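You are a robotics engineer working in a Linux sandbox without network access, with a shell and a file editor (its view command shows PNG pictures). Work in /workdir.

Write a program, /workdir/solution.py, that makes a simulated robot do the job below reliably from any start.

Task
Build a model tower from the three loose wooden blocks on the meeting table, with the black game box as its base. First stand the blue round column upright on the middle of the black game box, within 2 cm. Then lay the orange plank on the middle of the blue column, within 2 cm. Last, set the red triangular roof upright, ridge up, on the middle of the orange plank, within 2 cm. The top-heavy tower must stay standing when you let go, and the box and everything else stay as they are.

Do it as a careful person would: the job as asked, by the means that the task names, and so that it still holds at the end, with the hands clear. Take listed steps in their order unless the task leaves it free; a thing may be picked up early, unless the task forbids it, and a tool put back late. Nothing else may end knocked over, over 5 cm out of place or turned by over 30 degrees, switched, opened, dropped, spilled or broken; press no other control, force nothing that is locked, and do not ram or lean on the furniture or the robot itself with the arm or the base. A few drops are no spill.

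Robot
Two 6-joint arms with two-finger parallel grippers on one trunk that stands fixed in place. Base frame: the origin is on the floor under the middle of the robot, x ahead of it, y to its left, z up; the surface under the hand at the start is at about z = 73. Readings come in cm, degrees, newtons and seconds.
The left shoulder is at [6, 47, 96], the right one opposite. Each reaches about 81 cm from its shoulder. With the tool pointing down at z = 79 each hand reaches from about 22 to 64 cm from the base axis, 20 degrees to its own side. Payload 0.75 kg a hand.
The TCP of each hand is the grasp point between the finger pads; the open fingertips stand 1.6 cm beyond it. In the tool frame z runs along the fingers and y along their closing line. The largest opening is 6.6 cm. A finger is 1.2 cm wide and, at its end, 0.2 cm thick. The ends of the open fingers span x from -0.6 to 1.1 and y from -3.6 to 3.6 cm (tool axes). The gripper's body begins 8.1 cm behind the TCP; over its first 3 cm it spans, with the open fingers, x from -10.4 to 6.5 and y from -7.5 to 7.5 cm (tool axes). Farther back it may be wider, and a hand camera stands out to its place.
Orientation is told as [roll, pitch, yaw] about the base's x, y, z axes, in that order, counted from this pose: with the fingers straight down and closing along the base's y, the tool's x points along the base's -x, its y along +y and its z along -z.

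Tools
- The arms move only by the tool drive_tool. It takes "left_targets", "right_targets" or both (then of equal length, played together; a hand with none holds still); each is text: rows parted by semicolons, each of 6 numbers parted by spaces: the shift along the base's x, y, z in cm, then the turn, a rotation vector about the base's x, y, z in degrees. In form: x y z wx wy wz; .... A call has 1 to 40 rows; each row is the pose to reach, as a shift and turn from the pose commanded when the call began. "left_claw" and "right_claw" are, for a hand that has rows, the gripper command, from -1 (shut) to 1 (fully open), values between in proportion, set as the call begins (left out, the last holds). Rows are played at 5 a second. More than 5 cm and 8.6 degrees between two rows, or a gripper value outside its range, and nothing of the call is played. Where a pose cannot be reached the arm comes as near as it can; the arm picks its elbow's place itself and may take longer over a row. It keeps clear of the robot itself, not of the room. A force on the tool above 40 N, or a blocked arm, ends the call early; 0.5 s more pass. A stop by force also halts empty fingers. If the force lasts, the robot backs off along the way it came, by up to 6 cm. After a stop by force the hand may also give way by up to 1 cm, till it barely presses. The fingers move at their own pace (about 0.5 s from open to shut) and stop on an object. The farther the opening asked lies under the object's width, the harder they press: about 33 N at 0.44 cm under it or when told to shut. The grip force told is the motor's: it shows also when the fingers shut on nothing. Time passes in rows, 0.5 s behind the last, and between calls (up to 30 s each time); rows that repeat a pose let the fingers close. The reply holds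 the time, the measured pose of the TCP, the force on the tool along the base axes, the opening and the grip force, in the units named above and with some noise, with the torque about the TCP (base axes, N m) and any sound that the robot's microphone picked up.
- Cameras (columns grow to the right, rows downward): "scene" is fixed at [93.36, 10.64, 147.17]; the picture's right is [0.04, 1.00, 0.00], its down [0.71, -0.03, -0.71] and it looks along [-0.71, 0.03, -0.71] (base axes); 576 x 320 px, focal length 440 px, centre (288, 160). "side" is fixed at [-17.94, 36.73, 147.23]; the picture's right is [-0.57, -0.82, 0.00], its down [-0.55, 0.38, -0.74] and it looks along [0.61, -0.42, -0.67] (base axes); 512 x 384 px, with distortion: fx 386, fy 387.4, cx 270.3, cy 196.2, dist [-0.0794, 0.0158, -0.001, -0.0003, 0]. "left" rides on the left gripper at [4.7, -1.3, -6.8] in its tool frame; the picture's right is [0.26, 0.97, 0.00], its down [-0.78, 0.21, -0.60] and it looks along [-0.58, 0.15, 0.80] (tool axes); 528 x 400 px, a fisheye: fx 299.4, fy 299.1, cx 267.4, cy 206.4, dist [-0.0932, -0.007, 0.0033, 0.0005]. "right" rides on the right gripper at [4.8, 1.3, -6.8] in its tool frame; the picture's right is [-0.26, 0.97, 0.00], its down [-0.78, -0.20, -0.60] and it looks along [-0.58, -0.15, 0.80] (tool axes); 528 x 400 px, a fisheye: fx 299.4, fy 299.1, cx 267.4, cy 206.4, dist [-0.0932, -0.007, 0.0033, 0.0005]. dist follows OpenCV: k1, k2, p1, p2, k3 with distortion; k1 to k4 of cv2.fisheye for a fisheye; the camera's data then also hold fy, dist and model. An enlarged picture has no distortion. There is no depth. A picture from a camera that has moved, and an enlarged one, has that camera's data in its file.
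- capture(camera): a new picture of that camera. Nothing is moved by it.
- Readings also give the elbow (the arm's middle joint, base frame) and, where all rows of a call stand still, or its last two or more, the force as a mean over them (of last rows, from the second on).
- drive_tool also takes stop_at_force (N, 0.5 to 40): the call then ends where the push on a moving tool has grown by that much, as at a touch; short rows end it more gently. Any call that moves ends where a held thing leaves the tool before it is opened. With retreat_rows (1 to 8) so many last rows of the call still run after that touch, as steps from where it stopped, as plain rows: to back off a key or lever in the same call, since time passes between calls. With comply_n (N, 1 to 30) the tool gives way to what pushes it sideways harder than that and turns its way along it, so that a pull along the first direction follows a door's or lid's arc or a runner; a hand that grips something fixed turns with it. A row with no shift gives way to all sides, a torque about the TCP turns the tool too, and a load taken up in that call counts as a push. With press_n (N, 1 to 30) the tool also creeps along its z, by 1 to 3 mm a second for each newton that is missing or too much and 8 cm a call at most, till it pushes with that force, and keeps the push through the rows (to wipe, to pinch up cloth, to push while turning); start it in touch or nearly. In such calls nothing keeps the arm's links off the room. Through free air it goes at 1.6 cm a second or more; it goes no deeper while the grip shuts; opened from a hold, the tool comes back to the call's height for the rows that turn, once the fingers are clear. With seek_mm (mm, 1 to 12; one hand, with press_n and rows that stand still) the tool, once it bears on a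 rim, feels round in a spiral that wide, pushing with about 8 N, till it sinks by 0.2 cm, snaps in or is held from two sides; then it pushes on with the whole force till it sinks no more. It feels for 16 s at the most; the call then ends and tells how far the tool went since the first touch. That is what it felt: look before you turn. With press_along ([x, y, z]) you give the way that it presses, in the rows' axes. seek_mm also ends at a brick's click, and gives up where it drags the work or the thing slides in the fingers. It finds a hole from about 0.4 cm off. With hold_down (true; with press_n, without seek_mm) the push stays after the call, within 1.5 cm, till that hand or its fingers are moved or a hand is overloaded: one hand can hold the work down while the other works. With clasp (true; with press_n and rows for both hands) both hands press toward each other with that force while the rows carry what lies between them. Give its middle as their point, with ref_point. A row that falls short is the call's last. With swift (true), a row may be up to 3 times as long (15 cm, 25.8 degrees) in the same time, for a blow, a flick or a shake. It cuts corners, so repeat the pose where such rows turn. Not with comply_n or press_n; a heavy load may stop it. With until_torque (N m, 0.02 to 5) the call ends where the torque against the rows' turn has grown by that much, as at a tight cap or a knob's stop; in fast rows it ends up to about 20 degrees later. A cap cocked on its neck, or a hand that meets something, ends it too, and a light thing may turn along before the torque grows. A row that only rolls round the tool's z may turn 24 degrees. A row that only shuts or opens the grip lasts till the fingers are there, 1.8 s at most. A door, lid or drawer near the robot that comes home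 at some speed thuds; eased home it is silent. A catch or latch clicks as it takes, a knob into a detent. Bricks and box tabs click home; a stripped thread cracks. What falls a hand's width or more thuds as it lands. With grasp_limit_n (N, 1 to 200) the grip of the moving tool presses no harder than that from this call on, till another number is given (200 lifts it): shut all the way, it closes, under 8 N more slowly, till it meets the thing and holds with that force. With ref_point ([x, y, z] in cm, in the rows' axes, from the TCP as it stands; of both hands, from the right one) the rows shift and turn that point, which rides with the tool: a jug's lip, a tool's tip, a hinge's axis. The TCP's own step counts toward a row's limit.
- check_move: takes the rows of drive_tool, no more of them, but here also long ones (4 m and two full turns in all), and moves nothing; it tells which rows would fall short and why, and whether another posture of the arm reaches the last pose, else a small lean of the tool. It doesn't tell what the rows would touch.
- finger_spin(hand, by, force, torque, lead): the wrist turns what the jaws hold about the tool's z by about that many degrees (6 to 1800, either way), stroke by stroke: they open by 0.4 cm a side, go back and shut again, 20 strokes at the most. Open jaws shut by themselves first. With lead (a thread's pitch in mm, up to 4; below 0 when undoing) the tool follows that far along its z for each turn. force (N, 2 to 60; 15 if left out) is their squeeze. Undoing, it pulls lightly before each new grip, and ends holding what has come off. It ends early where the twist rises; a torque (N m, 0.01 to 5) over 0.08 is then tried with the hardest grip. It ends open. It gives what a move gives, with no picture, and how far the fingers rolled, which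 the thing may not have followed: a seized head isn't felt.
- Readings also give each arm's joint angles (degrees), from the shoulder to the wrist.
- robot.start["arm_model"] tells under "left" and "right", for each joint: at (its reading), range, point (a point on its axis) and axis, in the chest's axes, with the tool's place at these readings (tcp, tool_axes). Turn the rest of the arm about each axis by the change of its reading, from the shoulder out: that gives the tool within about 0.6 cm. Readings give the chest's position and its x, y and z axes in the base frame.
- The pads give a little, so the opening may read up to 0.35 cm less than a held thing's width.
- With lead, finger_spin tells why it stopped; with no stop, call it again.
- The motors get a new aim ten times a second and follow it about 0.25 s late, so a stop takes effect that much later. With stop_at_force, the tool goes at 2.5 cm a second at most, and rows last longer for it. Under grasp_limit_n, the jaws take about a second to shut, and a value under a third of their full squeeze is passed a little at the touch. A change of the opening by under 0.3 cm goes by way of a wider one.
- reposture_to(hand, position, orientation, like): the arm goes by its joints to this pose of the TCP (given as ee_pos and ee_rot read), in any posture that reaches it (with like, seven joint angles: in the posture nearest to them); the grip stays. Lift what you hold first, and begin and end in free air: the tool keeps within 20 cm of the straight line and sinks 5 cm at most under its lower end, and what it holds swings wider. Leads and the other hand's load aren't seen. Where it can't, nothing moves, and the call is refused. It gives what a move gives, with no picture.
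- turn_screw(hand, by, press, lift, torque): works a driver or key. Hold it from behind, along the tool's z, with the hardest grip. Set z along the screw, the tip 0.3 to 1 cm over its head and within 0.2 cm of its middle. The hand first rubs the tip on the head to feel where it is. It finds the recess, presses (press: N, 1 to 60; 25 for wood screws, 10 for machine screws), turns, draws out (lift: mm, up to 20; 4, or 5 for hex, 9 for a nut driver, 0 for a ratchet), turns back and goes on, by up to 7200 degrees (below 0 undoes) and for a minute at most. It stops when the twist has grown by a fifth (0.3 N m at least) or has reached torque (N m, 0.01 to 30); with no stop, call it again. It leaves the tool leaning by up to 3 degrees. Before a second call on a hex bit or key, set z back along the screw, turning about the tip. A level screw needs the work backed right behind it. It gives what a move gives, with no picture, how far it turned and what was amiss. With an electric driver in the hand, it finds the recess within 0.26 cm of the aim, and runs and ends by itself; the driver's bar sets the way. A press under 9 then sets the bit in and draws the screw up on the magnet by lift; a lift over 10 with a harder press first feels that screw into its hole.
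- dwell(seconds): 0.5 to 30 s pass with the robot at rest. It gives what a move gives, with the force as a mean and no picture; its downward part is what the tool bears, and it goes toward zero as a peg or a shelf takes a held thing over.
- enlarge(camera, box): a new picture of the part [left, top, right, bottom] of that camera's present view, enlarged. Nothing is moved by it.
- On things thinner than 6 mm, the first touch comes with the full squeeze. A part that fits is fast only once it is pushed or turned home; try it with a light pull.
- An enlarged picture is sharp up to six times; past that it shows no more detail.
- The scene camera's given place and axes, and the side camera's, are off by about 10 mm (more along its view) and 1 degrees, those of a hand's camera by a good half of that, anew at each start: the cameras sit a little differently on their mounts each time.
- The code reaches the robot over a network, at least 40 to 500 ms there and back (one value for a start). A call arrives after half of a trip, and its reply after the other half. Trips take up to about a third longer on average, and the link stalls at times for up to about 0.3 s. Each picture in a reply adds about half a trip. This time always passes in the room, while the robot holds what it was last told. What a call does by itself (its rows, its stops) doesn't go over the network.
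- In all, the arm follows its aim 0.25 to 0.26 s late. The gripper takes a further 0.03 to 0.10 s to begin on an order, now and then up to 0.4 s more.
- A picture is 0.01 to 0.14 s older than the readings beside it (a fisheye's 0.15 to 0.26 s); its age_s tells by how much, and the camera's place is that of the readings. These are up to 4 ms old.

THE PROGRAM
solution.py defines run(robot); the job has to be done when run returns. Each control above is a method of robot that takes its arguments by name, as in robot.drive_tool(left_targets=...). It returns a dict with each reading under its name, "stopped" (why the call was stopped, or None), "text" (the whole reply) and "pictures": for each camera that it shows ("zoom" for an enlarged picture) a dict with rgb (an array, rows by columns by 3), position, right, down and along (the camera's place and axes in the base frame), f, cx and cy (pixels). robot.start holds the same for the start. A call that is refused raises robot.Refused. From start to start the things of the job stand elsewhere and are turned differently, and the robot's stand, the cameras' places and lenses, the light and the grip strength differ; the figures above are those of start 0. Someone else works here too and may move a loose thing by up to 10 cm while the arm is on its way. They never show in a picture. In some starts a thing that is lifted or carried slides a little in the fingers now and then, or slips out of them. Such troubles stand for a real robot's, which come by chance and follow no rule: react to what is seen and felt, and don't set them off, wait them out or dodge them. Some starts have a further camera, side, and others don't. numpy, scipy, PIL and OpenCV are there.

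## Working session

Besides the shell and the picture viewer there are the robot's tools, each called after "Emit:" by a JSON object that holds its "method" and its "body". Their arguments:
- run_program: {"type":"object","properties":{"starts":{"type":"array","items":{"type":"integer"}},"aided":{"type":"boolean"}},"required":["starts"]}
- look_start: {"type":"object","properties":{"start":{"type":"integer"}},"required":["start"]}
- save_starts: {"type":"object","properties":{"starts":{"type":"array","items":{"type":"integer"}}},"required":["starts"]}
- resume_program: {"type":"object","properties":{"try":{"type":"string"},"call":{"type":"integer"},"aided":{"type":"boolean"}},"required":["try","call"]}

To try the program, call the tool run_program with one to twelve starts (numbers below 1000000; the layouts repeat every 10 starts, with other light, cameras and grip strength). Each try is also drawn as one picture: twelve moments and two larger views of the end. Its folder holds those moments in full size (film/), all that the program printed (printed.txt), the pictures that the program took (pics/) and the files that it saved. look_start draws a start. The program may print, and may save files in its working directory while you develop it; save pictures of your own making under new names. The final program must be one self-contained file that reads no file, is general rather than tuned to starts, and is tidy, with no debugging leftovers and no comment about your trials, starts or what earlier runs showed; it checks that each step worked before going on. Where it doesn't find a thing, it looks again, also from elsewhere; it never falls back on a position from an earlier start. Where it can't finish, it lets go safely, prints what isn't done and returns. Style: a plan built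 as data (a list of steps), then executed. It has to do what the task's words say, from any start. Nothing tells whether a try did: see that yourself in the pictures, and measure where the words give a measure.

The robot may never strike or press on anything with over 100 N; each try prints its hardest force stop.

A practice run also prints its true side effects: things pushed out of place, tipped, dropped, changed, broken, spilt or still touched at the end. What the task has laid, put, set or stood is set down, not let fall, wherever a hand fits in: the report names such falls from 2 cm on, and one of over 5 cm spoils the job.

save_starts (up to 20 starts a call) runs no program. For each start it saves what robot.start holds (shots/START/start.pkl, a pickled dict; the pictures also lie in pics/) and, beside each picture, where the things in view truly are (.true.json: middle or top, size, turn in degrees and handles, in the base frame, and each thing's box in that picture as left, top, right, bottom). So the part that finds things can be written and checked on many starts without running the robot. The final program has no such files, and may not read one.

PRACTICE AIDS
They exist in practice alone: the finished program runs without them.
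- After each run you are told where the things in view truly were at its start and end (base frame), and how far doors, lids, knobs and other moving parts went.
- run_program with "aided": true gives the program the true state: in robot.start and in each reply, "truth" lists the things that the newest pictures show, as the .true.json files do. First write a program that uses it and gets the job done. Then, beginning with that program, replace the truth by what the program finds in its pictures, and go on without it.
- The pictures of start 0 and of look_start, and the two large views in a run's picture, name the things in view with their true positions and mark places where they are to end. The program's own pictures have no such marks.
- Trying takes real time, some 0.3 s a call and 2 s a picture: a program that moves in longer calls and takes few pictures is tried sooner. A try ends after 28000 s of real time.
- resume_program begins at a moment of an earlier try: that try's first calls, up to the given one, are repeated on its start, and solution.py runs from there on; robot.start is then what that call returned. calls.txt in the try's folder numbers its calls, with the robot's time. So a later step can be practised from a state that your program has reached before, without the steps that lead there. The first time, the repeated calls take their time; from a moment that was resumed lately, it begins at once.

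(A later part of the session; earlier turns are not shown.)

```bash
cd /workdir; ls; cat mk.sh; wc -l src/*.py
```

```text
a.txt
all_src.py
b.txt
cams.pkl
cand.pkl
dev.py
dev_lid.py
ed.py
lib_dev.py
mk.sh
o2.txt
pics
rooms0.pkl
rooms20.pkl
rooms30.pkl
runs
shots
solution.py
src
src_v0
src_v1
src_v2
src_v3
start0
t_a.py
t_b.py
t_blk.py
t_blk2.py
t_blk3.py
t_calls.py
t_col.py
t_err.py
t_find.py
t_fing.py
t_joint.py
t_lid.py
t_load.py
t_looks.py
t_map.py
t_mc.py
t_plan.py
t_plate.py
t_room.py
t_route.py
t_show.py
t_start.py
t_tab.py
t_tab2.py
t_tumble.py
view
#!/bin/bash
cd /workdir; if [ "$1" = final ]; then cat src/p[0-9]*.py > solution.py; else cat src/p[0-9]*.py src/rec.py > solution.py; fi; python -c "import solution" && wc -l solution.py
    31 src/base0.py
    34 src/exp1.py
    13 src/force_slide.py
    31 src/mess.py
   239 src/p1_geom.py
   228 src/p2_lid.py
    48 src/p3_fingers.py
   271 src/p4_blocks.py
    62 src/p5_room.py
   249 src/p6_arm.py
   249 src/p7_plan.py
   418 src/p8_job.py
    78 src/rec.py
  1951 total
```

```bash
cd /workdir; cat src/p1_geom.py src/p2*.py
```

```text
"""Builds a tower on the black game box: blue column, orange plank, red roof.

The arms' readings are a few degrees off, so every grasp and every set-down is steered by the
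hand's own camera: the known shapes of the blocks and the print on the box's lid are fitted to
its pictures, which gives the true pose of the hand against the work.

Lengths are in cm, angles in degrees, poses are 4 x 4 matrices in the base frame.
"""
from collections import Counter
from contextlib import suppress
from copy import copy
from dataclasses import dataclass
from itertools import product

import cv2
import numpy as np
from scipy.linalg import block_diag
from scipy.ndimage import distance_transform_edt, gaussian_filter, gaussian_filter1d, map_coordinates
from scipy.spatial import ConvexHull
from scipy.spatial.transform import Rotation

TABLE_Z = 73.0
BOX_SIZE = np.array([28.0, 19.0, 4.0])
LID_Z = TABLE_Z + BOX_SIZE[2]
WORK_MIDDLE = np.array([45.0, 0.0])
UP = np.array([0.0, 0.0, 1.0])
FINGERS_DOWN = np.diag([-1.0, 1.0, -1.0])
FIRM = (1e-3,) * 6                      # the slack of a pose that is taken as known


class Trouble(Exception):
    """A step did not work out; the message tells what was seen or felt."""

    most_repeats = 5                    # how often the same may happen before the job is given up


class Dropped(Trouble):
    """A block has left the fingers at some place."""

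    most_repeats = 12

    def __init__(self, block, place):
        super().__init__(f"the {block.name} is no longer between the fingers")
        self.block, self.place = block, place


class Hopeless(Trouble):
    """A trouble that no further try would get round."""

    most_repeats = 1


# ---------------------------------------------------------------- geometry

def rot(vector):
    return Rotation.from_rotvec(vector, degrees=True).as_matrix()


def turn_of(matrix):
    return Rotation.from_matrix(matrix).as_rotvec(degrees=True)


def pose(position=(0, 0, 0), axes=np.eye(3)):
    """One pose, or a stack of them."""
    stack = np.broadcast_shapes(np.shape(position)[:-1], np.shape(axes)[:-2])
    result = np.tile(np.eye(4), stack + (1, 1))
    result[..., :3, :3], result[..., :3, 3] = axes, position
    return result


def inverse(frame):
    return np.linalg.inv(frame)


def apply(frame, points):
    """Points of a frame in the base frame; with a stack of frames, for each of them."""
    points = np.asarray(points, float)
    origin = frame[..., None, :3, 3] if frame.ndim > 2 and points.ndim > 1 else frame[..., :3, 3]
    return points @ np.swapaxes(frame[..., :3, :3], -1, -2) + origin


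def moved(frame, step):
    """The frame shifted by step[:3] and turned about its own origin by step[3:]."""
    step = np.pad(np.asarray(step, float), (0, 6 - len(step)))
    return pose(frame[..., :3, 3] + step[:3], rot(step[3:]) @ frame[..., :3, :3])


def step_between(start, end):
    return np.r_[end[:3, 3] - start[:3, 3], turn_of(end[:3, :3] @ start[:3, :3].T)]


def doubt_of(slack):
    """The covariance of a pose that may be off by about this shift and turn."""
    return np.diag(np.square(slack))


def norm(vectors):
    return np.linalg.norm(vectors, axis=-1)


def unit(vectors):
    return vectors / np.maximum(norm(vectors), 1e-9)[..., None]


def wrap(angle, period=360.0):
    return (angle + period / 2) % period - period / 2


def bearing(vector):
    return np.degrees(np.arctan2(vector[..., 1], vector[..., 0]))


def angle_about(axis, start, end):
    return np.degrees(np.arctan2(np.sum(np.cross(start, end) * axis, -1), np.sum(start * end, -1)))


def tilt_of(direction):
    return np.degrees(np.arccos(np.clip(direction[..., 2], -1, 1)))


def along_line(start, end, spacing, trim=0.0):
    """Evenly spread points of a segment, and its direction at each of them."""
    start, end = np.asarray(start, float), np.asarray(end, float)
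    length, direction = norm(end - start), unit(end - start)
    count = max(1, round((length - 2 * trim) / spacing))
    marks = trim + (np.arange(count) + 0.5) / count * (length - 2 * trim)
    return start + marks[:, None] * direction, np.tile(direction, (count, 1))


# ---------------------------------------------------------------- pictures

class View:
    """A picture and its camera, which sits at `mount` on a `carrier` (a hand, or itself)."""

    def __init__(self, picture, carrier, doubt=doubt_of(FIRM), mount=np.eye(4)):
        self.rgb = cv2.GaussianBlur(picture["rgb"].astype(np.float32), (0, 0), 0.7)
        self.size = np.array(self.rgb.shape[1::-1])
        self.focal = np.array([picture["f"], picture.get("fy", picture["f"])], float)
        self.centre = np.array([picture["cx"], picture["cy"]]) - 0.5
        self.dist = np.asarray(picture.get("dist", np.zeros(5)), float)
        self.fisheye = picture.get("model") == "fisheye"
        self.carrier, self.doubt, self.mount = carrier, doubt, mount
        self.dark_rim = np.zeros(self.rgb.shape[:2], bool)
        if self.fisheye:
            rows, columns = np.indices(self.dark_rim.shape)
            self.dark_rim = np.hypot(columns - self.centre[0], rows - self.centre[1]) > 0.93 * self.focal[0]
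        self.fingers = np.zeros_like(self.dark_rim)     # pixels that show the camera's own fingers
        self.opening = 0.0                              # their gap, in which they hide nothing
        self.held = None                                # a block in the carrier, with its pose there
        self.screens = {}                               # poses of the blocks that may hide others

    @property
    def camera(self):
        return self.carrier @ self.mount

    def pixels(self, points):
        """Where points of the base frame fall; those out of the lens's field land far outside."""
        local = apply(inverse(self.camera), points)
        radius = np.maximum(norm(local[..., :2]), 1e-9)
        angle = np.arctan2(radius, local[..., 2])
        if self.fisheye:
            flat = local[..., :2] * (self._fisheye_radius(np.minimum(angle, 1.7)) / radius)[..., None]
        else:
            flat = local[..., :2] * (np.tan(np.minimum(angle, 1.1)) / radius)[..., None]
            flat = self._distorted(flat)
        return flat * self.focal + self.centre

    def rays(self, pixels):
        """Directions in the base frame that the pixels look along."""
        seen = (np.asarray(pixels, float) - self.centre) / self.focal
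        if self.fisheye:
            radius = np.maximum(norm(seen), 1e-9)
            angle = radius.copy()
            for _ in range(12):
                angle = np.minimum(angle + radius - self._fisheye_radius(angle), 1.5)
            flat = seen * (np.tan(angle) / radius)[..., None]
        else:
            flat = seen
            for _ in range(8):
                flat = flat + seen - self._distorted(flat)
        local = np.concatenate([flat, np.ones_like(flat[..., :1])], axis=-1)
        return unit(local) @ self.camera[:3, :3].T

    def on_level(self, pixels, height):
        """The points at that height which the pixels show."""
        rays, eye = self.rays(pixels), self.camera[:3, 3]
        return eye + rays * ((height - eye[2]) / np.minimum(rays[..., 2], -1e-3))[..., None]

    def shows(self, pixels, points=None):
        """Whether the pixels, which are to show these points, lie in the picture and are not covered."""
        inside = np.all((pixels >= 1) & (pixels <= self.size - 2), axis=-1)
        column, row = np.moveaxis(np.clip(pixels + 0.5, 0, self.size - 1).astype(int), -1, 0)
        covered = self.fingers[row, column]
        if points is not None:
            covered = covered & (abs(apply(inverse(self.carrier), points)[..., 1]) > self.opening / 2 + 0.4)
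        return inside & ~covered & ~self.dark_rim[row, column]

    def sees(self, points, shape=None):
        """Whether no known thing, other than their own shape, stands before the points."""
        clear = np.ones(points.shape[:-1], bool)
        held = {self.held[0]: self.carrier @ self.held[1]} if self.held else {}
        for block, frame in {**self.screens, **held}.items():
            if block is not shape:
                clear &= ~block.covers(frame, self.camera[:3, 3], points)
        return clear

    def scale(self, points):
        """Pixels per cm at these points."""
        return self.focal[0] / norm(points - self.camera[:3, 3])

    def play(self, point):
        """By how many pixels a point may be off, given the doubt about the camera's place."""
        shift, turn = np.sqrt(np.diag(self.doubt).reshape(2, 3).mean(1))
        return shift * self.scale(point) + np.radians(turn) * self.focal[0]

    def sample(self, pixels, image=None):
        image = self.rgb if image is None else image
        where = [pixels[..., 1], pixels[..., 0]]
        if image.ndim == 2:
            return map_coordinates(image, where, order=1, mode="nearest")
        return np.stack([self.sample(pixels, image[..., c]) for c in range(image.shape[2])], -1)

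    def _fisheye_radius(self, angle):
        return angle * np.polyval([*self.dist[3::-1], 1.0], angle ** 2)

    def _distorted(self, flat):
        k1, k2, p1, p2, k3 = self.dist
        x, y = flat[..., 0], flat[..., 1]
        r2 = x * x + y * y
        gain = np.polyval([k3, k2, k1, 1.0], r2)
        return np.stack([x * gain + 2 * p1 * x * y + p2 * (r2 + 2 * x * x),
                         y * gain + p1 * (r2 + 2 * y * y) + 2 * p2 * x * y], -1)


def told_pose(picture):
    axes = np.column_stack([picture["right"], picture["down"], picture["along"]])
    return pose(picture["position"], Rotation.from_matrix(axes).as_matrix())


# ---------------------------------------------------------------- the box's lid

class Lid:
    """The print on the lid, from the lid's middle: x along the title, y toward it."""

    BLACK, SKY, SUN, TITLE = (40, 40, 40), (225, 195, 150), (225, 180, 60), (130, 128, 122)
    HILLS = [(60, 115, 65), (205, 205, 200), (50, 85, 150)]
    STATIONS = [-12.55, -8.33, -4.05, 0.1, 4.35, 8.6, 12.75]
    RIDGES = [[3.87] * 7,
              [-0.5, -0.35, 0.2, -0.62, -1.75, -0.33, -0.97],
              [-3.47, -3.3, -2.05, -3.55, -2.95, -1.6, -2.25],
              [-3.47, -5.25, -3.42, -5.92, -5.33, -6.12, -5.45],
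              [-8.42] * 7]
    SUN_MIDDLE, SUN_RADII = np.array([3.85, 1.15]), np.array([2.3, 1.25])
    TITLE_CORNERS = [(-10.7, 4.95), (10.95, 4.95), (10.95, 8.65), (-10.7, 8.65)]

    def __init__(self):
        ridges = [np.column_stack([self.STATIONS, ridge]) for ridge in self.RIDGES]
        bands = [self.BLACK, self.SKY, *self.HILLS, self.BLACK]
        angles = np.linspace(0, 2 * np.pi, 25)
        sun = self.SUN_MIDDLE + self.SUN_RADII * np.column_stack([np.cos(angles), np.sin(angles)])
        self.patches = [(np.vstack([upper, lower[::-1]]), colour)
                        for upper, lower, colour in zip(ridges, ridges[1:], bands[1:])]
        self.patches += [(sun, self.SUN), (np.array(self.TITLE_CORNERS), self.TITLE)]
        borders = [(ridge, above, below) for ridge, above, below in zip(ridges, bands, bands[1:])]
        for upper, lower, colour in zip(ridges, ridges[1:], bands[1:]):
            borders += [([upper[0], lower[0]], colour, self.BLACK),
                        ([upper[-1], lower[-1]], self.BLACK, colour)]
        borders.append((sun, self.SUN, self.SKY))
        rows = []
        for line, left, right in borders:
            for start, end in zip(line, line[1:]):
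                if norm(end - start) > 0.2:
                    points, tangents = along_line([*start, 0], [*end, 0], 0.4, trim=0.05)
                    rows += [(p, t, left, right) for p, t in zip(points, tangents)]
        self.points, self.tangents, self.left, self.right = (np.array(c, float) for c in zip(*rows))

    def template(self, cell):
        """The lid seen from above, rows along y and columns along x."""
        fine = 8 / cell
        width, height = np.round(BOX_SIZE[:2] / cell).astype(int)
        image = np.full((height * 8, width * 8, 3), self.BLACK, np.float32)
        for corners, colour in self.patches:
            cv2.fillPoly(image, [np.int32((corners + BOX_SIZE[:2] / 2) * fine)], colour)
        return cv2.resize(image, (width, height), interpolation=cv2.INTER_AREA)

    def edges(self, view, frame, reach):
        """Where the print's borders are found, within `reach` pixels of where they should be."""
        scan = Scan(view, apply(frame, self.points), self.tangents @ frame[:3, :3].T, reach, BOX)
        left, right = self.left[scan.kept], self.right[scan.kept]
        wanted = unit(left - right)[:, None]
        contrast = scan.ahead(scan.colours) - scan.behind(scan.colours)
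        likeness = np.sum(unit(contrast) * wanted, -1)
        for side, colour in ((scan.ahead, left), (scan.behind, right)):
            likeness -= 0.5 * np.maximum(0, norm(tint(side(scan.colours)) - tint(colour)[:, None]) - 0.3)
        return scan.best(np.sum(scan.slope * wanted, -1), np.clip((likeness - 0.7) / 0.2, 0, 1))


def tint(colours):
    """Colours apart from their brightness; dark ones count as grey."""
    mean = colours.mean(-1, keepdims=True)
    return (colours - mean) / (mean + 40)


# ---------------------------------------------------------------- fitting shapes to pictures

@dataclass
class Edges:
    """Points of a shape, and how far along the normals they were found in a picture."""
    points: np.ndarray
    normals: np.ndarray
    offsets: np.ndarray
    weights: np.ndarray         # from 0 to 1: how surely each was found
    shares: np.ndarray          # from 0 to 1: how much each counts; little if foreshortened or in glare


class Scan:
    """Colour profiles across a shape's edges; they run to the left of each edge's direction."""

    def __init__(self, view, points, tangents, reach, shape=None, side=3):
        """Edges are sought within `reach` pixels, and the colours beside them `side` pixels off."""
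        pixels = view.pixels(points)
        self.kept = view.shows(pixels, points) & view.sees(points, shape)
        self.points, pixels = points[self.kept], pixels[self.kept]
        way = (view.pixels(self.points + 0.05 * tangents[self.kept]) - pixels) / 0.05
        self.normals = unit(np.column_stack([way[:, 1], -way[:, 0]]))
        self.reach, self.side = reach, side
        self.marks = np.arange(-reach - side, reach + side + 1.0)
        self.pixels = pixels[:, None] + self.marks[:, None] * self.normals[:, None]
        self.colours = view.sample(self.pixels)
        self.slope = gaussian_filter1d(self.colours, 0.8, axis=1, order=1, mode="nearest") * side / 3
        dazzle = np.clip((self.colours[:, reach:-reach].min((1, 2)) - 170) / 50, 0, 0.9)
        self.shares = np.minimum(1, 1.2 * norm(way) / view.scale(self.points)) * (1 - dazzle)
        shown = view.shows(self.pixels, self.points[:, None])
        self.usable = shown & self.ahead(shown) & self.behind(shown) & (abs(self.marks) <= reach)

    def ahead(self, values):
        return np.roll(values, -self.side, axis=1)

    def behind(self, values):
        return np.roll(values, self.side, axis=1)

    def best(self, strength, likeness):
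        """Each profile's most fitting peak of strength."""
        before, after = np.roll(strength, 1, axis=1), np.roll(strength, -1, axis=1)
        peak = self.usable & (strength >= before) & (strength > after) & (strength > 1.5)
        quality = peak * likeness * strength ** 2 / (strength ** 2 + 5.0 ** 2)
        chosen = np.argmax(quality * np.exp(-0.7 * (self.marks / self.reach) ** 2), axis=1)
        at = np.arange(len(chosen)), chosen
        bend = np.minimum(before[at] - 2 * strength[at] + after[at], -1e-6)
        offsets = self.marks[chosen] + np.clip(0.5 * (before[at] - after[at]) / bend, -0.5, 0.5)
        return Edges(self.points, self.normals, offsets, quality[at], self.shares)


@dataclass
class Fit:
    """A shape as fitted to a view."""
    view: View                  # at its corrected place
    pose: np.ndarray
    doubt: np.ndarray           # about that pose
    found: float                # how many of the shape's edge points were found
    sought: float               # how many are in view

    @property
    def support(self):
        return self.found / max(1, self.sought)


def fit(view, shape, frame, slack, reaches, start=None):
    """Moves a shape within its slack, and the view's carrier within its doubt, till the edges agree.

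    The carrier sets out from `start`, if that is given.
    """
    priors = view.carrier, frame
    firmness = np.linalg.inv(block_diag(view.doubt, doubt_of(slack)))
    view = copy(view)
    view.carrier = view.carrier if start is None else start
    for reach in reaches:
        edges = shape.edges(view, frame, reach)
        here = view.pixels(edges.points)
        pull = np.column_stack([np.sum((view.pixels(edges.points + 0.01 * axis) - here) * edges.normals, -1)
                                for axis in np.eye(3)]) / 0.01
        jacobian = np.hstack([-pull, -np.radians(np.cross(edges.points - view.carrier[:3, 3], pull)),
                              pull, np.radians(np.cross(edges.points - frame[:3, 3], pull))])
        drift = np.r_[step_between(priors[0], view.carrier), step_between(priors[1], frame)]
        step = np.zeros(12)
        for scale in np.geomspace(0.7 * reach, max(0.7, 0.12 * reach), 6):
            misses = (edges.offsets - jacobian @ step) / scale
            trust = edges.weights * np.maximum(edges.shares, 0.5) / (1 + misses ** 2) ** 1.5
            weighted = jacobian.T * trust / (3.0 ** 2 * max(1, scale))
            doubt = np.linalg.inv(weighted @ jacobian + firmness)
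            step = doubt @ (weighted @ edges.offsets - firmness @ drift)
        view.carrier, frame = moved(view.carrier, step[:6]), moved(frame, step[6:])
    view.doubt = doubt[:6, :6]
    edges = shape.edges(view, frame, 4)
    near = abs(edges.offsets) < np.maximum(1.5, 0.09 * view.scale(edges.points))
    return Fit(view, frame, doubt[6:, 6:], edges.shares @ (near & (edges.weights > 0.15)), edges.shares.sum())


def narrowing(reach, rounds=5):
    """Search ranges in pixels for the rounds of a fit."""
    return (*np.geomspace(np.clip(reach, 4, 45), 3, rounds).round().astype(int), 3)


LID = Lid()


def top_view(view, middle, half, cell, height, shape):
    """The picture laid onto a level square, rows along y and columns along x, and what it shows."""
    marks = np.arange(-half + cell / 2, half, cell)
    x, y = np.meshgrid(middle[0] + marks, middle[1] + marks)
    points = np.stack([x, y, np.full_like(x, height)], -1)
    pixels = view.pixels(points)
    return view.sample(pixels).astype(np.float32), view.shows(pixels, points) & view.sees(points, shape)


def lid_candidates(view, middle, half, cell=0.5):
    """The likeliest poses of the lid in a view, from matching its print at every turn."""
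    def relief(colours, shown):
        layers = np.dstack([2 * tint(colours), np.log(colours.mean(-1) + 40)]).astype(np.float32)
        weight = np.float32(shown)[..., None]

        def around(values):
            return (cv2.GaussianBlur(values * weight, (0, 0), 2 / cell)
                    / (cv2.GaussianBlur(weight, (0, 0), 2 / cell)[..., None] + 1e-3))

        layers = (layers - around(layers)) * weight
        return layers / np.sqrt(around(layers ** 2).sum(-1, keepdims=True) + 0.1 ** 2)

    image = relief(*top_view(view, middle, half, cell, LID_Z, BOX))
    template = LID.template(cell)
    template = relief(template, np.ones(template.shape[:2]))
    centre = (len(image) - 1) / 2
    peaks = []
    for yaw in range(0, 360, 5):
        turned = cv2.warpAffine(image, cv2.getRotationMatrix2D((centre, centre), yaw, 1), image.shape[:2])
        _, score, _, corner = cv2.minMaxLoc(cv2.matchTemplate(turned, template, cv2.TM_CCORR))
        offset = (np.add(corner, (np.array(template.shape[1::-1]) - 1) / 2) - centre) * cell
        peaks.append((score, pose([*middle[:2], LID_Z], rot([0, 0, yaw])) @ pose([*offset, 0])))
    return [frame for _, frame in sorted(peaks, key=lambda peak: -peak[0])[:6]]


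def find_lid(view, believed):
    """The lid as fitted in a view, where it is believed to be or anywhere else; None if not there."""
    def poses():
        if believed is not None:
            yield believed
        yield from lid_candidates(view, WORK_MIDDLE, 55)

    for frame in poses():
        lid = fit(view, LID, frame, (3, 3, 1e-3, 1e-3, 1e-3, 8), narrowing(16))
        if lid.found >= 100 and lid.support >= 0.5:
            return lid
    return None


def align(view, lid, start=None):
    """The view at the place that the lid's print tells; None if too little of that is made out."""
    loose, fits = copy(view), []
    for loose.doubt in (view.doubt, 16 * view.doubt):
        rough = fit(loose, LID, lid, FIRM, narrowing(max(8, 2.5 * loose.play(lid[:3, 3])), 7), start)
        fits.append(fit(view, LID, lid, FIRM, narrowing(4, 2), rough.view.carrier))
    best = max(fits, key=lambda result: result.found)
    step = step_between(view.carrier, best.view.carrier)
    likely = start is not None or step @ np.linalg.solve(view.doubt + doubt_of([0.25] * 6), step) < 6 ** 2
    return best.view if likely and best.found >= 25 and best.support >= 0.55 else None
```

```bash
cd /workdir; cat src/p3*.py src/p4*.py src/p5*.py
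```

```text
# ---------------------------------------------------------------- the fingers

class Fingers:
    """The outline of both fingers as the hand's camera sees it, in the tool frame."""

    # x, y beyond the pad, z: down the edge that is far from the camera, over the tip, and up again
    OUTLINE = np.array([[-1.76, 0.46, -3.0], [-0.14, 0.03, 1.63], [0.87, 0.03, 1.63], [0.87, 0.2, 1.63],
                        [1.79, 2.22, -3.0]])
    KNUCKLE = np.array([[2.9, 2.6, -4.6], [2.6, 3.0, -6.0], [-1.0, 3.0, -7.5], [-3.0, 0.8, -6.5]])

    def __init__(self, opening):
        self.opening = opening

    def _placed(self, corners, side):
        return (corners + [0, self.opening / 2, 0]) * [1, side, 1]

    def edges(self, view, frame, reach):
        lines = []
        for side in (-1, 1):
            outline = self._placed(self.OUTLINE, side)[::side]
            lines += [along_line(start, end, 0.12, trim=0.05) for start, end in zip(outline, outline[1:])]
        points, tangents = (np.vstack(part) for part in zip(*lines))
        scan = Scan(view, apply(frame, points), tangents @ frame[:3, :3].T, reach)
        inner, outer = scan.behind(scan.colours), scan.ahead(scan.colours)
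        grey = np.clip((0.3 - norm(tint(inner))) / 0.15, 0, 1) * np.clip((170 - inner.mean(-1)) / 60, 0, 1)
        unlike = np.clip(np.maximum(norm(tint(outer)) / 0.25, outer.mean(-1) / 60 - 1.5), 0.2, 1)
        return scan.best(norm(scan.slope), grey * unlike)

    def cover(self, view):
        """Marks the fingers in a view of their own hand."""
        mask = np.zeros(view.fingers.shape, np.uint8)
        for side in (-1, 1):
            corners = self._placed(np.vstack([self.OUTLINE, self.KNUCKLE]), side)
            line = np.vstack([along_line(start, end, 0.2)[0]
                              for start, end in zip(corners, np.roll(corners, -1, axis=0))])
            cv2.fillPoly(mask, [np.int32(view.pixels(apply(view.carrier, line)))], 1)
        view.fingers, view.opening = cv2.dilate(mask, np.ones((5, 5))) > 0, self.opening


def fit_mount(picture, told_mount, opening):
    """Where a hand's camera truly sits, judged by the fingers in its picture, and how sure that is."""
    view = View(picture, told_mount, doubt_of((0.6, 0.6, 0.6, 0.4, 0.4, 0.4)))
    fits = [fit(view, Fingers(opening), np.eye(4), FIRM, narrowing(30, 6), moved(told_mount, shift))
            for shift in np.vstack([np.zeros(3), 0.45 * np.eye(3), -0.45 * np.eye(3)])]
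    best = max(fits, key=lambda result: result.support)
    return best.view.carrier, best.support


# ---------------------------------------------------------------- the blocks

class Block:
    """A convex block. Its frame lies in the middle of its foot, with z up and y across its width."""

    ROUNDING = 0.1

    def __init__(self, name, corners, hues=None, pinches=(), tumbles=(), ridged=False):
        self.name, self.hues = name, hues
        self.pinches = pinches          # where it can be gripped: how far from its middle, and how high
        self.corners = np.array(corners, float)
        self.low, self.high = self.corners.min(0), self.corners.max(0)
        self.width, self.height = self.high[1] - self.low[1], self.high[2]
        self.middle = self.corners.mean(0)
        self.round = len(self.corners) > 8
        self.rests = [rot(turn) for turn in [(0, 0, 0), *tumbles]]
        self.flips = np.array([np.eye(4), pose(self.height * UP, rot([0, 180, 0]))][:1 if ridged else 2])
        hull = ConvexHull(self.corners)
        self.planes = np.unique(hull.equations.round(6), axis=0)
        borders = [(*self.corners[np.intersect1d(hull.simplices[one], hull.simplices[other])],
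                    hull.equations[one, :3], hull.equations[other, :3])
                   for one, others in enumerate(hull.neighbors) for other in others
                   if one < other and hull.equations[one, :3] @ hull.equations[other, :3] < 0.999]
        rows = [(point, tangent, first, second) for start, end, first, second in borders
                for point, tangent in zip(*along_line(start, end, 0.25, min(0.2, norm(end - start) / 4)))]
        points, self.tangents, self.first, self.second = (np.array(column) for column in zip(*rows))
        self.flatness = np.sum(self.first * self.second, -1)
        self.cores = points - self.ROUNDING * (self.first + self.second) / (1 + self.flatness[:, None])

    def resting(self, rest, spot, yaw):
        """The pose in which it lies on one of its faces with its middle over a spot of a surface."""
        axes = rot([0, 0, yaw]) @ self.rests[rest]
        middle, bottom = axes @ self.middle, (self.corners @ axes[2]).min()
        return pose(np.asarray(spot) - [middle[0], middle[1], bottom], axes)

    def restings(self, point, level, eye):
        """Its distinct poses on a level, upright and tumbled, in which the eye sees it around a point."""
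        frames = []
        for rest in range(len(self.rests)):
            turns = 1 if self.round and not rest else 360 if self is ROOF and rest else 180
            height = apply(self.resting(rest, level * UP, 0), self.middle)[2]
            x, y, _ = eye + (point - eye) * (eye[2] - height) / (eye[2] - point[2])
            frames += [self.resting(rest, [x, y, level], yaw) for yaw in range(0, turns, 12)]
        return frames

    def settled(self, frame, level):
        """The pose that it takes when let go in this one, on a surface at that height."""
        poses = [(alike, rest) for alike in self.alike(frame) for rest in range(len(self.rests))]
        alike, rest = max(poses, key=lambda pair: pair[0][2, :3] @ self.rests[pair[1]][2])
        yaw = turn_of(alike[:3, :3] @ self.rests[rest].T)[2]
        return self.resting(rest, [*apply(frame, self.middle)[:2], level], yaw)

    def tilted(self, frame, angle):
        """This pose tipped about the block's y, with an edge left at the level of its foot."""
        tipped = frame @ pose(axes=rot([0, angle, 0]))
        return moved(tipped, (frame[2, 3] - apply(tipped, self.corners)[:, 2].min()) * UP)

    def on_side(self, frame):
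        """Whether its width stands upright, so that no fingers can span it."""
        return not self.round and abs(frame[2, 1]) > 0.9

    def stands_round(self, frame):
        return self.round and abs(frame[2, 2]) > 0.9

    def alike(self, frame):
        """The poses that look the same as this one."""
        spins = pose(axes=rot(np.outer(range(0, 360, 10 if self.round else 180), UP)))
        return (frame @ spins @ self.flips[:, None]).reshape(-1, 4, 4)

    def gap(self, frame, points):
        """About how far the points lie from it."""
        local = apply(inverse(frame), points)
        beyond = np.maximum(self.low - local, local - self.high)
        if self.round:
            beyond[..., :2] = norm(local[..., :2])[..., None] - self.width / 2
        return beyond.max(-1)

    def paint(self, colours):
        """How much the colours look like this block's, from 0 to 1."""
        red, green, blue = np.moveaxis(colours, -1, 0)
        hue = np.degrees(np.arctan2(3 ** 0.5 * (green - blue), 2 * red - green - blue))
        middle, spread, fade = self.hues
        rich = np.ptp(colours, axis=-1) / (colours.max(-1) + 20)
        return np.clip(1 - (abs(wrap(hue - middle)) - spread) / fade, 0, 1) * np.clip(rich / 0.15 - 0.7, 0, 1)

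    def covers(self, frame, eye, points, margin=0.2):
        """Which of the points it hides from the eye."""
        to_local = inverse(frame)
        points = points + 3 * margin * unit(eye - points)
        start = self.planes[:, :3] @ apply(to_local, eye) + self.planes[:, 3] - margin
        end = apply(to_local, points) @ self.planes[:, :3].T + self.planes[:, 3] - margin
        crossing = start / np.where(abs(start - end) < 1e-9, 1e-9, start - end)
        enters = np.where(start > 0, np.where(end < 0, crossing, 2), 0).max(-1)
        leaves = np.where((start <= 0) & (end > 0), crossing, 1).min(-1)
        return enters < leaves

    def outline(self, frame, eye):
        """Points on its visible edges, their directions, and which of them bound its silhouette."""
        sight = unit(self.cores - apply(inverse(frame), eye))
        first, second = -np.sum(self.first * sight, -1), -np.sum(self.second * sight, -1)
        rim = (first > 0) != (second > 0)
        shown = rim | ((np.minimum(first, second) > 0.08) & (self.flatness < 0.8))
        across = unit(np.cross(self.tangents, sight))
        sense = np.sign(np.sum(across * (self.first + self.second), -1))[:, None]
        bulge = np.where(rim[:, None], across * sense, unit(self.first + self.second))
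        return (apply(frame, (self.cores + self.ROUNDING * bulge)[shown]),
                (self.tangents * sense)[shown] @ frame[:3, :3].T, rim[shown])

    def edges(self, view, frame, reach):
        points, tangents, rim = self.outline(frame, view.camera[:3, 3])
        scale = view.scale(apply(frame, self.middle))
        scan = Scan(view, points, tangents, reach, self, int(np.clip(0.22 * scale, 3, 8)))
        inner, outer = scan.behind(scan.colours), scan.ahead(scan.colours)
        return scan.best(norm(scan.slope), self._likeness(inner, outer, rim[scan.kept, None], scale))

    def _likeness(self, inner, outer, rim, scale):
        """How much the colours on both sides fit an edge; from near, glare may hide the paint."""
        step = norm(inner - outer) / (0.5 * norm(inner + outer) + 40)
        paints = self.paint(np.array([inner, outer]))
        glares = 0.4 * nearness(scale) * np.clip((np.min([inner, outer], -1) - 130) / 50, 0, 1)
        within, beyond = np.maximum(paints, glares)
        return within * np.where(rim, 1 - 0.5 * paints[1], 0.5 * beyond) * np.clip(step / 0.15 - 0.2, 0, 1)

    def looks(self, view, frame):
        """At this pose: how much of it would show, is painted, is in glare, and how it stands out."""
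        points, _, rim = self.outline(frame, view.camera[:3, 3])
        middle = apply(frame, self.middle)

        def colours_at(scale):
            spots = middle + scale * (points[rim] - middle)
            pixels = view.pixels(spots)
            return view.sample(pixels), view.shows(pixels, spots) & view.sees(spots, self)

        inner, shown = (np.concatenate(part) for part in zip(*map(colours_at, (0.2, 0.45, 0.7))))
        outer, around = colours_at(1.35)
        if shown.sum() < 10 or around.sum() < 10:
            return 0.0, 0.0, 0.0, 0.0
        paint = self.paint(inner[shown])
        glow = np.percentile(paint * inner[shown].max(-1), 70)
        rival = np.percentile((self.paint(outer) * outer.max(-1))[around], 60)
        return shown.mean(), paint.mean(), np.mean(inner[shown].min(-1) > 190), glow / (rival + 60)

    def search(self, view, frames, radius, count):
        """The best few of the poses, each slid across the view by up to `radius` to fit its edges."""
        grid = np.arange(-radius, radius + 0.01, 0.35)
        slides = np.stack(np.meshgrid(grid, grid), -1).reshape(-1, 2)
        slides = slides[norm(slides) <= radius + 0.01]
        results = []
        for frame in frames:
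            points, tangents, rim = (part[::3] for part in self.outline(frame, view.camera[:3, 3]))
            middle = apply(frame, self.middle)
            pixels, scale = view.pixels(points), view.scale(middle)
            way = unit(view.pixels(points + 0.05 * tangents) - pixels)
            outward = np.column_stack([way[:, 1], -way[:, 0]]) * max(1.5, 0.3 * scale)
            pixels = pixels + scale * slides[:, None]
            inner, outer = view.sample(pixels - outward), view.sample(pixels + outward)
            likeness = self._likeness(inner, outer, rim, scale)
            shown = view.shows(pixels, points) & view.shows(pixels + outward, points)
            scores = np.sum(likeness * shown, -1) / (shown.sum(-1) + 0.2 * len(points))
            best = np.argmax(scores)
            place = view.on_level(view.pixels(middle) + scale * slides[best], middle[2])
            results.append((scores[best], moved(frame, place - middle)))
        return [frame for _, frame in sorted(results, key=lambda result: -result[0])[:count]]


def nearness(scale):
    """From 0 to 1: whether a block is so large in a picture that its outline alone tells it."""
    return np.clip((scale - 9) / 6, 0, 1)


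def cuboid(*spans):
    return np.stack(np.meshgrid(*spans, indexing="ij"), -1).reshape(-1, 3)


COLUMN = Block("blue column",
               [(1.8 * np.cos(a), 1.8 * np.sin(a), z) for a in np.arange(32) * np.pi / 16 for z in (0, 5)],
               hues=(-140, 15, 15), pinches=[(0, 2.5)], tumbles=[(0, 90, 0)])
PLANK = Block("orange plank", cuboid((-4, 4), (-2, 2), (0, 2)),
              hues=(26, 10, 8), pinches=[(0, 1.0), (2, 1.0), (3, 1.0)], tumbles=[(0, 90, 0), (90, 0, 0)])
ROOF = Block("red roof", [(x, y, z) for x, z in ((-3.5, 0), (3.5, 0), (0, 3.5)) for y in (-2, 2)],
             hues=(-3, 9, 8), pinches=[(0, 1.3), (1.8, 0.9)], tumbles=[(0, 135, 0), (90, 0, 0)], ridged=True)
BOX = Block("black game box", cuboid((-14, 14), (-9.5, 9.5), (-4, 0)))
PLATE = Block("robot's base plate", cuboid((-19, 19), (-61, 61), (78.3, 83.3)))
LOOSE = (COLUMN, PLANK, ROOF)


@dataclass
class Sighting:
    """A block as fitted in one view."""
    view: View                  # at its corrected place
    pose: np.ndarray
    shown: float                # the share of the block that this view can show
    credit: float               # from 0 to 1: how surely it is the block


def sight(view, block, frames, radius):
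    """The best fit of a resting block within about `radius` of one of these poses."""
    sightings = []
    starts = block.search(view, frames, radius, 3 + len(frames) // 20)
    for frame in starts + frames * (len(frames) == 1):
        shift, turn = min(radius, 1.5), 1e-3 if block.stands_round(frame) else 20
        scale = view.scale(apply(frame, block.middle))
        result = fit(view, block, frame, (shift, shift, 1e-3, 1e-3, 1e-3, turn), narrowing(0.7 * scale))
        shown, paint, glare, glow = block.looks(result.view, result.pose)
        colour = min(1, paint / 0.8) * np.clip((glow - 0.6) / 0.35, 0, 1)
        colour = max(colour, nearness(scale) * min(1, paint / (0.4 - 0.3 * glare)))
        credit = result.support * colour * min(1, np.sqrt(shown / 0.8)) * (1 if frame[2, 2] > 0.9 else 0.93)
        sightings.append(Sighting(result.view, result.pose, shown, credit))
    return max(sightings, key=lambda sighting: sighting.credit)


def colour_peaks(view, block, middle, half, level, count, cell=0.5):
    """Points over a level where a patch of the block's size and colour stands out all round."""
    height = level + block.middle[2]
    image, shown = top_view(view, middle, half, cell, height, block)
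    value = np.float32(block.paint(image) * np.log(1 + np.ptp(image, axis=-1) / 30))
    weight = cv2.GaussianBlur(np.float32(shown), (0, 0), 0.7 / cell)
    core = cv2.GaussianBlur(value * shown, (0, 0), 0.7 / cell) / (weight + 1e-3)
    angles = np.arange(12) * np.pi / 6
    ring = [np.roll(np.where(weight > 0.3, core, np.nan), np.round(shift).astype(int), (0, 1))
            for shift in 5.5 / cell * np.column_stack([np.cos(angles), np.sin(angles)])]
    lift = np.sort(np.nan_to_num(core - np.array(ring), nan=0.1), axis=0)[1:6].mean(0) * (weight > 0.5)
    lift = cv2.GaussianBlur(np.float32(lift), (0, 0), 0.8 / cell)
    rows, columns = np.nonzero((lift == cv2.dilate(lift, np.ones((11, 11)))) & (lift > 0.04))
    spots = np.array(middle[:2]) - half + cell * (np.column_stack([columns, rows]) + 0.5)
    return [np.r_[spots[index], height] for index in np.argsort(-lift[rows, columns])[:count]]


class Clues:
    """What close looks and the hands have told of a block's whereabouts."""

    def __init__(self):
        self.last_place = None
        self.decoys = []                # places where it seemed to be, but wasn't

    def trust(self, frame):
        """How much a sighting in this pose counts."""
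        far = self.last_place is not None and norm((frame[:3, 3] - self.last_place)[:2]) > 20
        return 0.3 ** (far + sum(norm(frame[:3, 3] - decoy) < 3 for decoy in self.decoys))


def find_block(views, block, lid, tops, believed, clues):
    """The block's pose that the views agree on best, or None if none convinces.

    It is sought where it is believed to be, on the table, on the lid and on the `tops` of other blocks.
    """
    def merit(frame):
        checks = [sight(view, block, [frame], 1.05) for view in views]
        return sum(max(check.credit - 0.45, -0.15 * check.shown) for check in checks) * clues.trust(frame)

    rated = [] if believed is None else [(merit(believed) + 0.2, believed)]
    if rated and rated[0][0] > 0.8:
        return believed
    for view in views:
        peaks = colour_peaks(view, block, WORK_MIDDLE, 45, TABLE_Z, 8 if block is PLANK else 4)
        points = [point for point in peaks if BOX.gap(lid, point) > 0]
        points += [point for point in colour_peaks(view, block, lid[:3, 3], 20, LID_Z, 3)
                   if BOX.gap(lid, point - block.middle) < 1]
        points += [top + block.middle for top in tops]
        eye = view.camera[:3, 3]
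        sightings = [sight(view, block, block.restings(point, point[2] - block.middle[2], eye), 2.0)
                     for point in points]
        if believed is not None:
            sightings.append(sight(view, block, [believed], 3.5))
        sightings.sort(key=lambda sighting: -sighting.credit * clues.trust(sighting.pose))
        rated += [(merit(sighting.pose) + 0.01 * sighting.credit, sighting.pose)
                  for sighting in sightings[:2] if sighting.credit > 0.45]
    score, frame = max(rated, key=lambda pair: pair[0], default=(0, None))
    return frame if score > 0.12 else None


# ---------------------------------------------------------------- free space

class Room:
    """Where a hand may be. Space is free from where a camera saw table or floor through it, upward."""

    CELL = 1.5
    LOW, HIGH = np.array([9.0, -63.0, TABLE_Z]), np.array([90.0, 63.0, 116.0])

    def __init__(self):
        marks = [np.arange(low, high, self.CELL) for low, high in zip(self.LOW, self.HIGH)]
        self.cells = np.stack(np.meshgrid(*marks, indexing="ij"), -1)
        self.ground = self.cells[:, :, 0]
        self.free = self.cells[..., 0] < PLATE.high[0] + 5
        self.taken = np.zeros(self.ground.shape[:2], bool)      # some other thing was seen there
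        self.wood = np.zeros_like(self.taken)                   # the table's top was seen there
        self.danger = np.zeros(self.free.shape)

    def add(self, view):
        """Takes in a view; the known things that screen it count as free, as they are avoided anyway."""
        wood, bare, coloured = self._classify(view)
        pixels = view.pixels(self.cells)
        shown = view.shows(pixels)
        column, row = np.moveaxis(np.clip(pixels + 0.5, 0, view.size - 1).astype(int), -1, 0)
        self.free |= shown & bare[row, column] & (self.cells[..., 2] < view.camera[2, 3] - 3)
        on_ground = shown[..., 0] & view.sees(self.ground)
        self.wood |= on_ground & wood[row, column][..., 0]
        self.taken |= on_ground & coloured[row, column][..., 0]
        for block, frame in view.screens.items():
            self.free[..., 0] |= block.gap(frame, self.ground) < 1.5
        filled = ~np.logical_or.accumulate(self.free, axis=2)
        self.danger = gaussian_filter(filled * np.where(self.taken, 1.0, 0.3)[..., None], 1.0)

    def danger_at(self, points):
        index = np.moveaxis((points - self.LOW) / self.CELL, -1, 0)
        return map_coordinates(self.danger, index, order=1, mode="nearest")

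    def on_table(self, points):
        return map_coordinates(self.wood, ((points - self.LOW) / self.CELL)[:, :2].T, order=0)

    def spots(self, poses):
        """Places on the table with room for a block and a hand."""
        inland = distance_transform_edt(np.pad(self.wood, 1))[1:-1, 1:-1] * self.CELL
        spots = self.ground[::2, ::2][inland[::2, ::2] > 5.5]
        for block, frame in poses.items():
            spots = spots[block.gap(frame, spots) > 6.0]
        return spots

    @staticmethod
    def _classify(view):
        """The pixels that show the table's wood, those that show table or floor, and all but greys."""
        red, green, blue = np.moveaxis(cv2.GaussianBlur(view.rgb, (0, 0), 1.5), -1, 0)
        redness = (red - green) / (red + 20)
        wood = (redness > 0.27) & (redness < 0.47) & (green > blue)
        level = np.percentile(red[wood], 60) if wood.any() else 255
        bare = (redness / 0.37 + 0.8 * blue / level > 1.05) & (redness < 0.47) & ~view.fingers
        bare = cv2.morphologyEx(np.uint8(bare), cv2.MORPH_CLOSE, np.ones((3, 3)))
        count, parts = cv2.connectedComponents(cv2.morphologyEx(bare, cv2.MORPH_OPEN, np.ones((5, 5))))
        on_table = np.bincount(parts[wood], minlength=count) > 0.015 * wood.size
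        bare = on_table[parts] & (parts > 0)
        return wood & bare, bare, abs(red - blue) > 0.2 * (red + 20)
```

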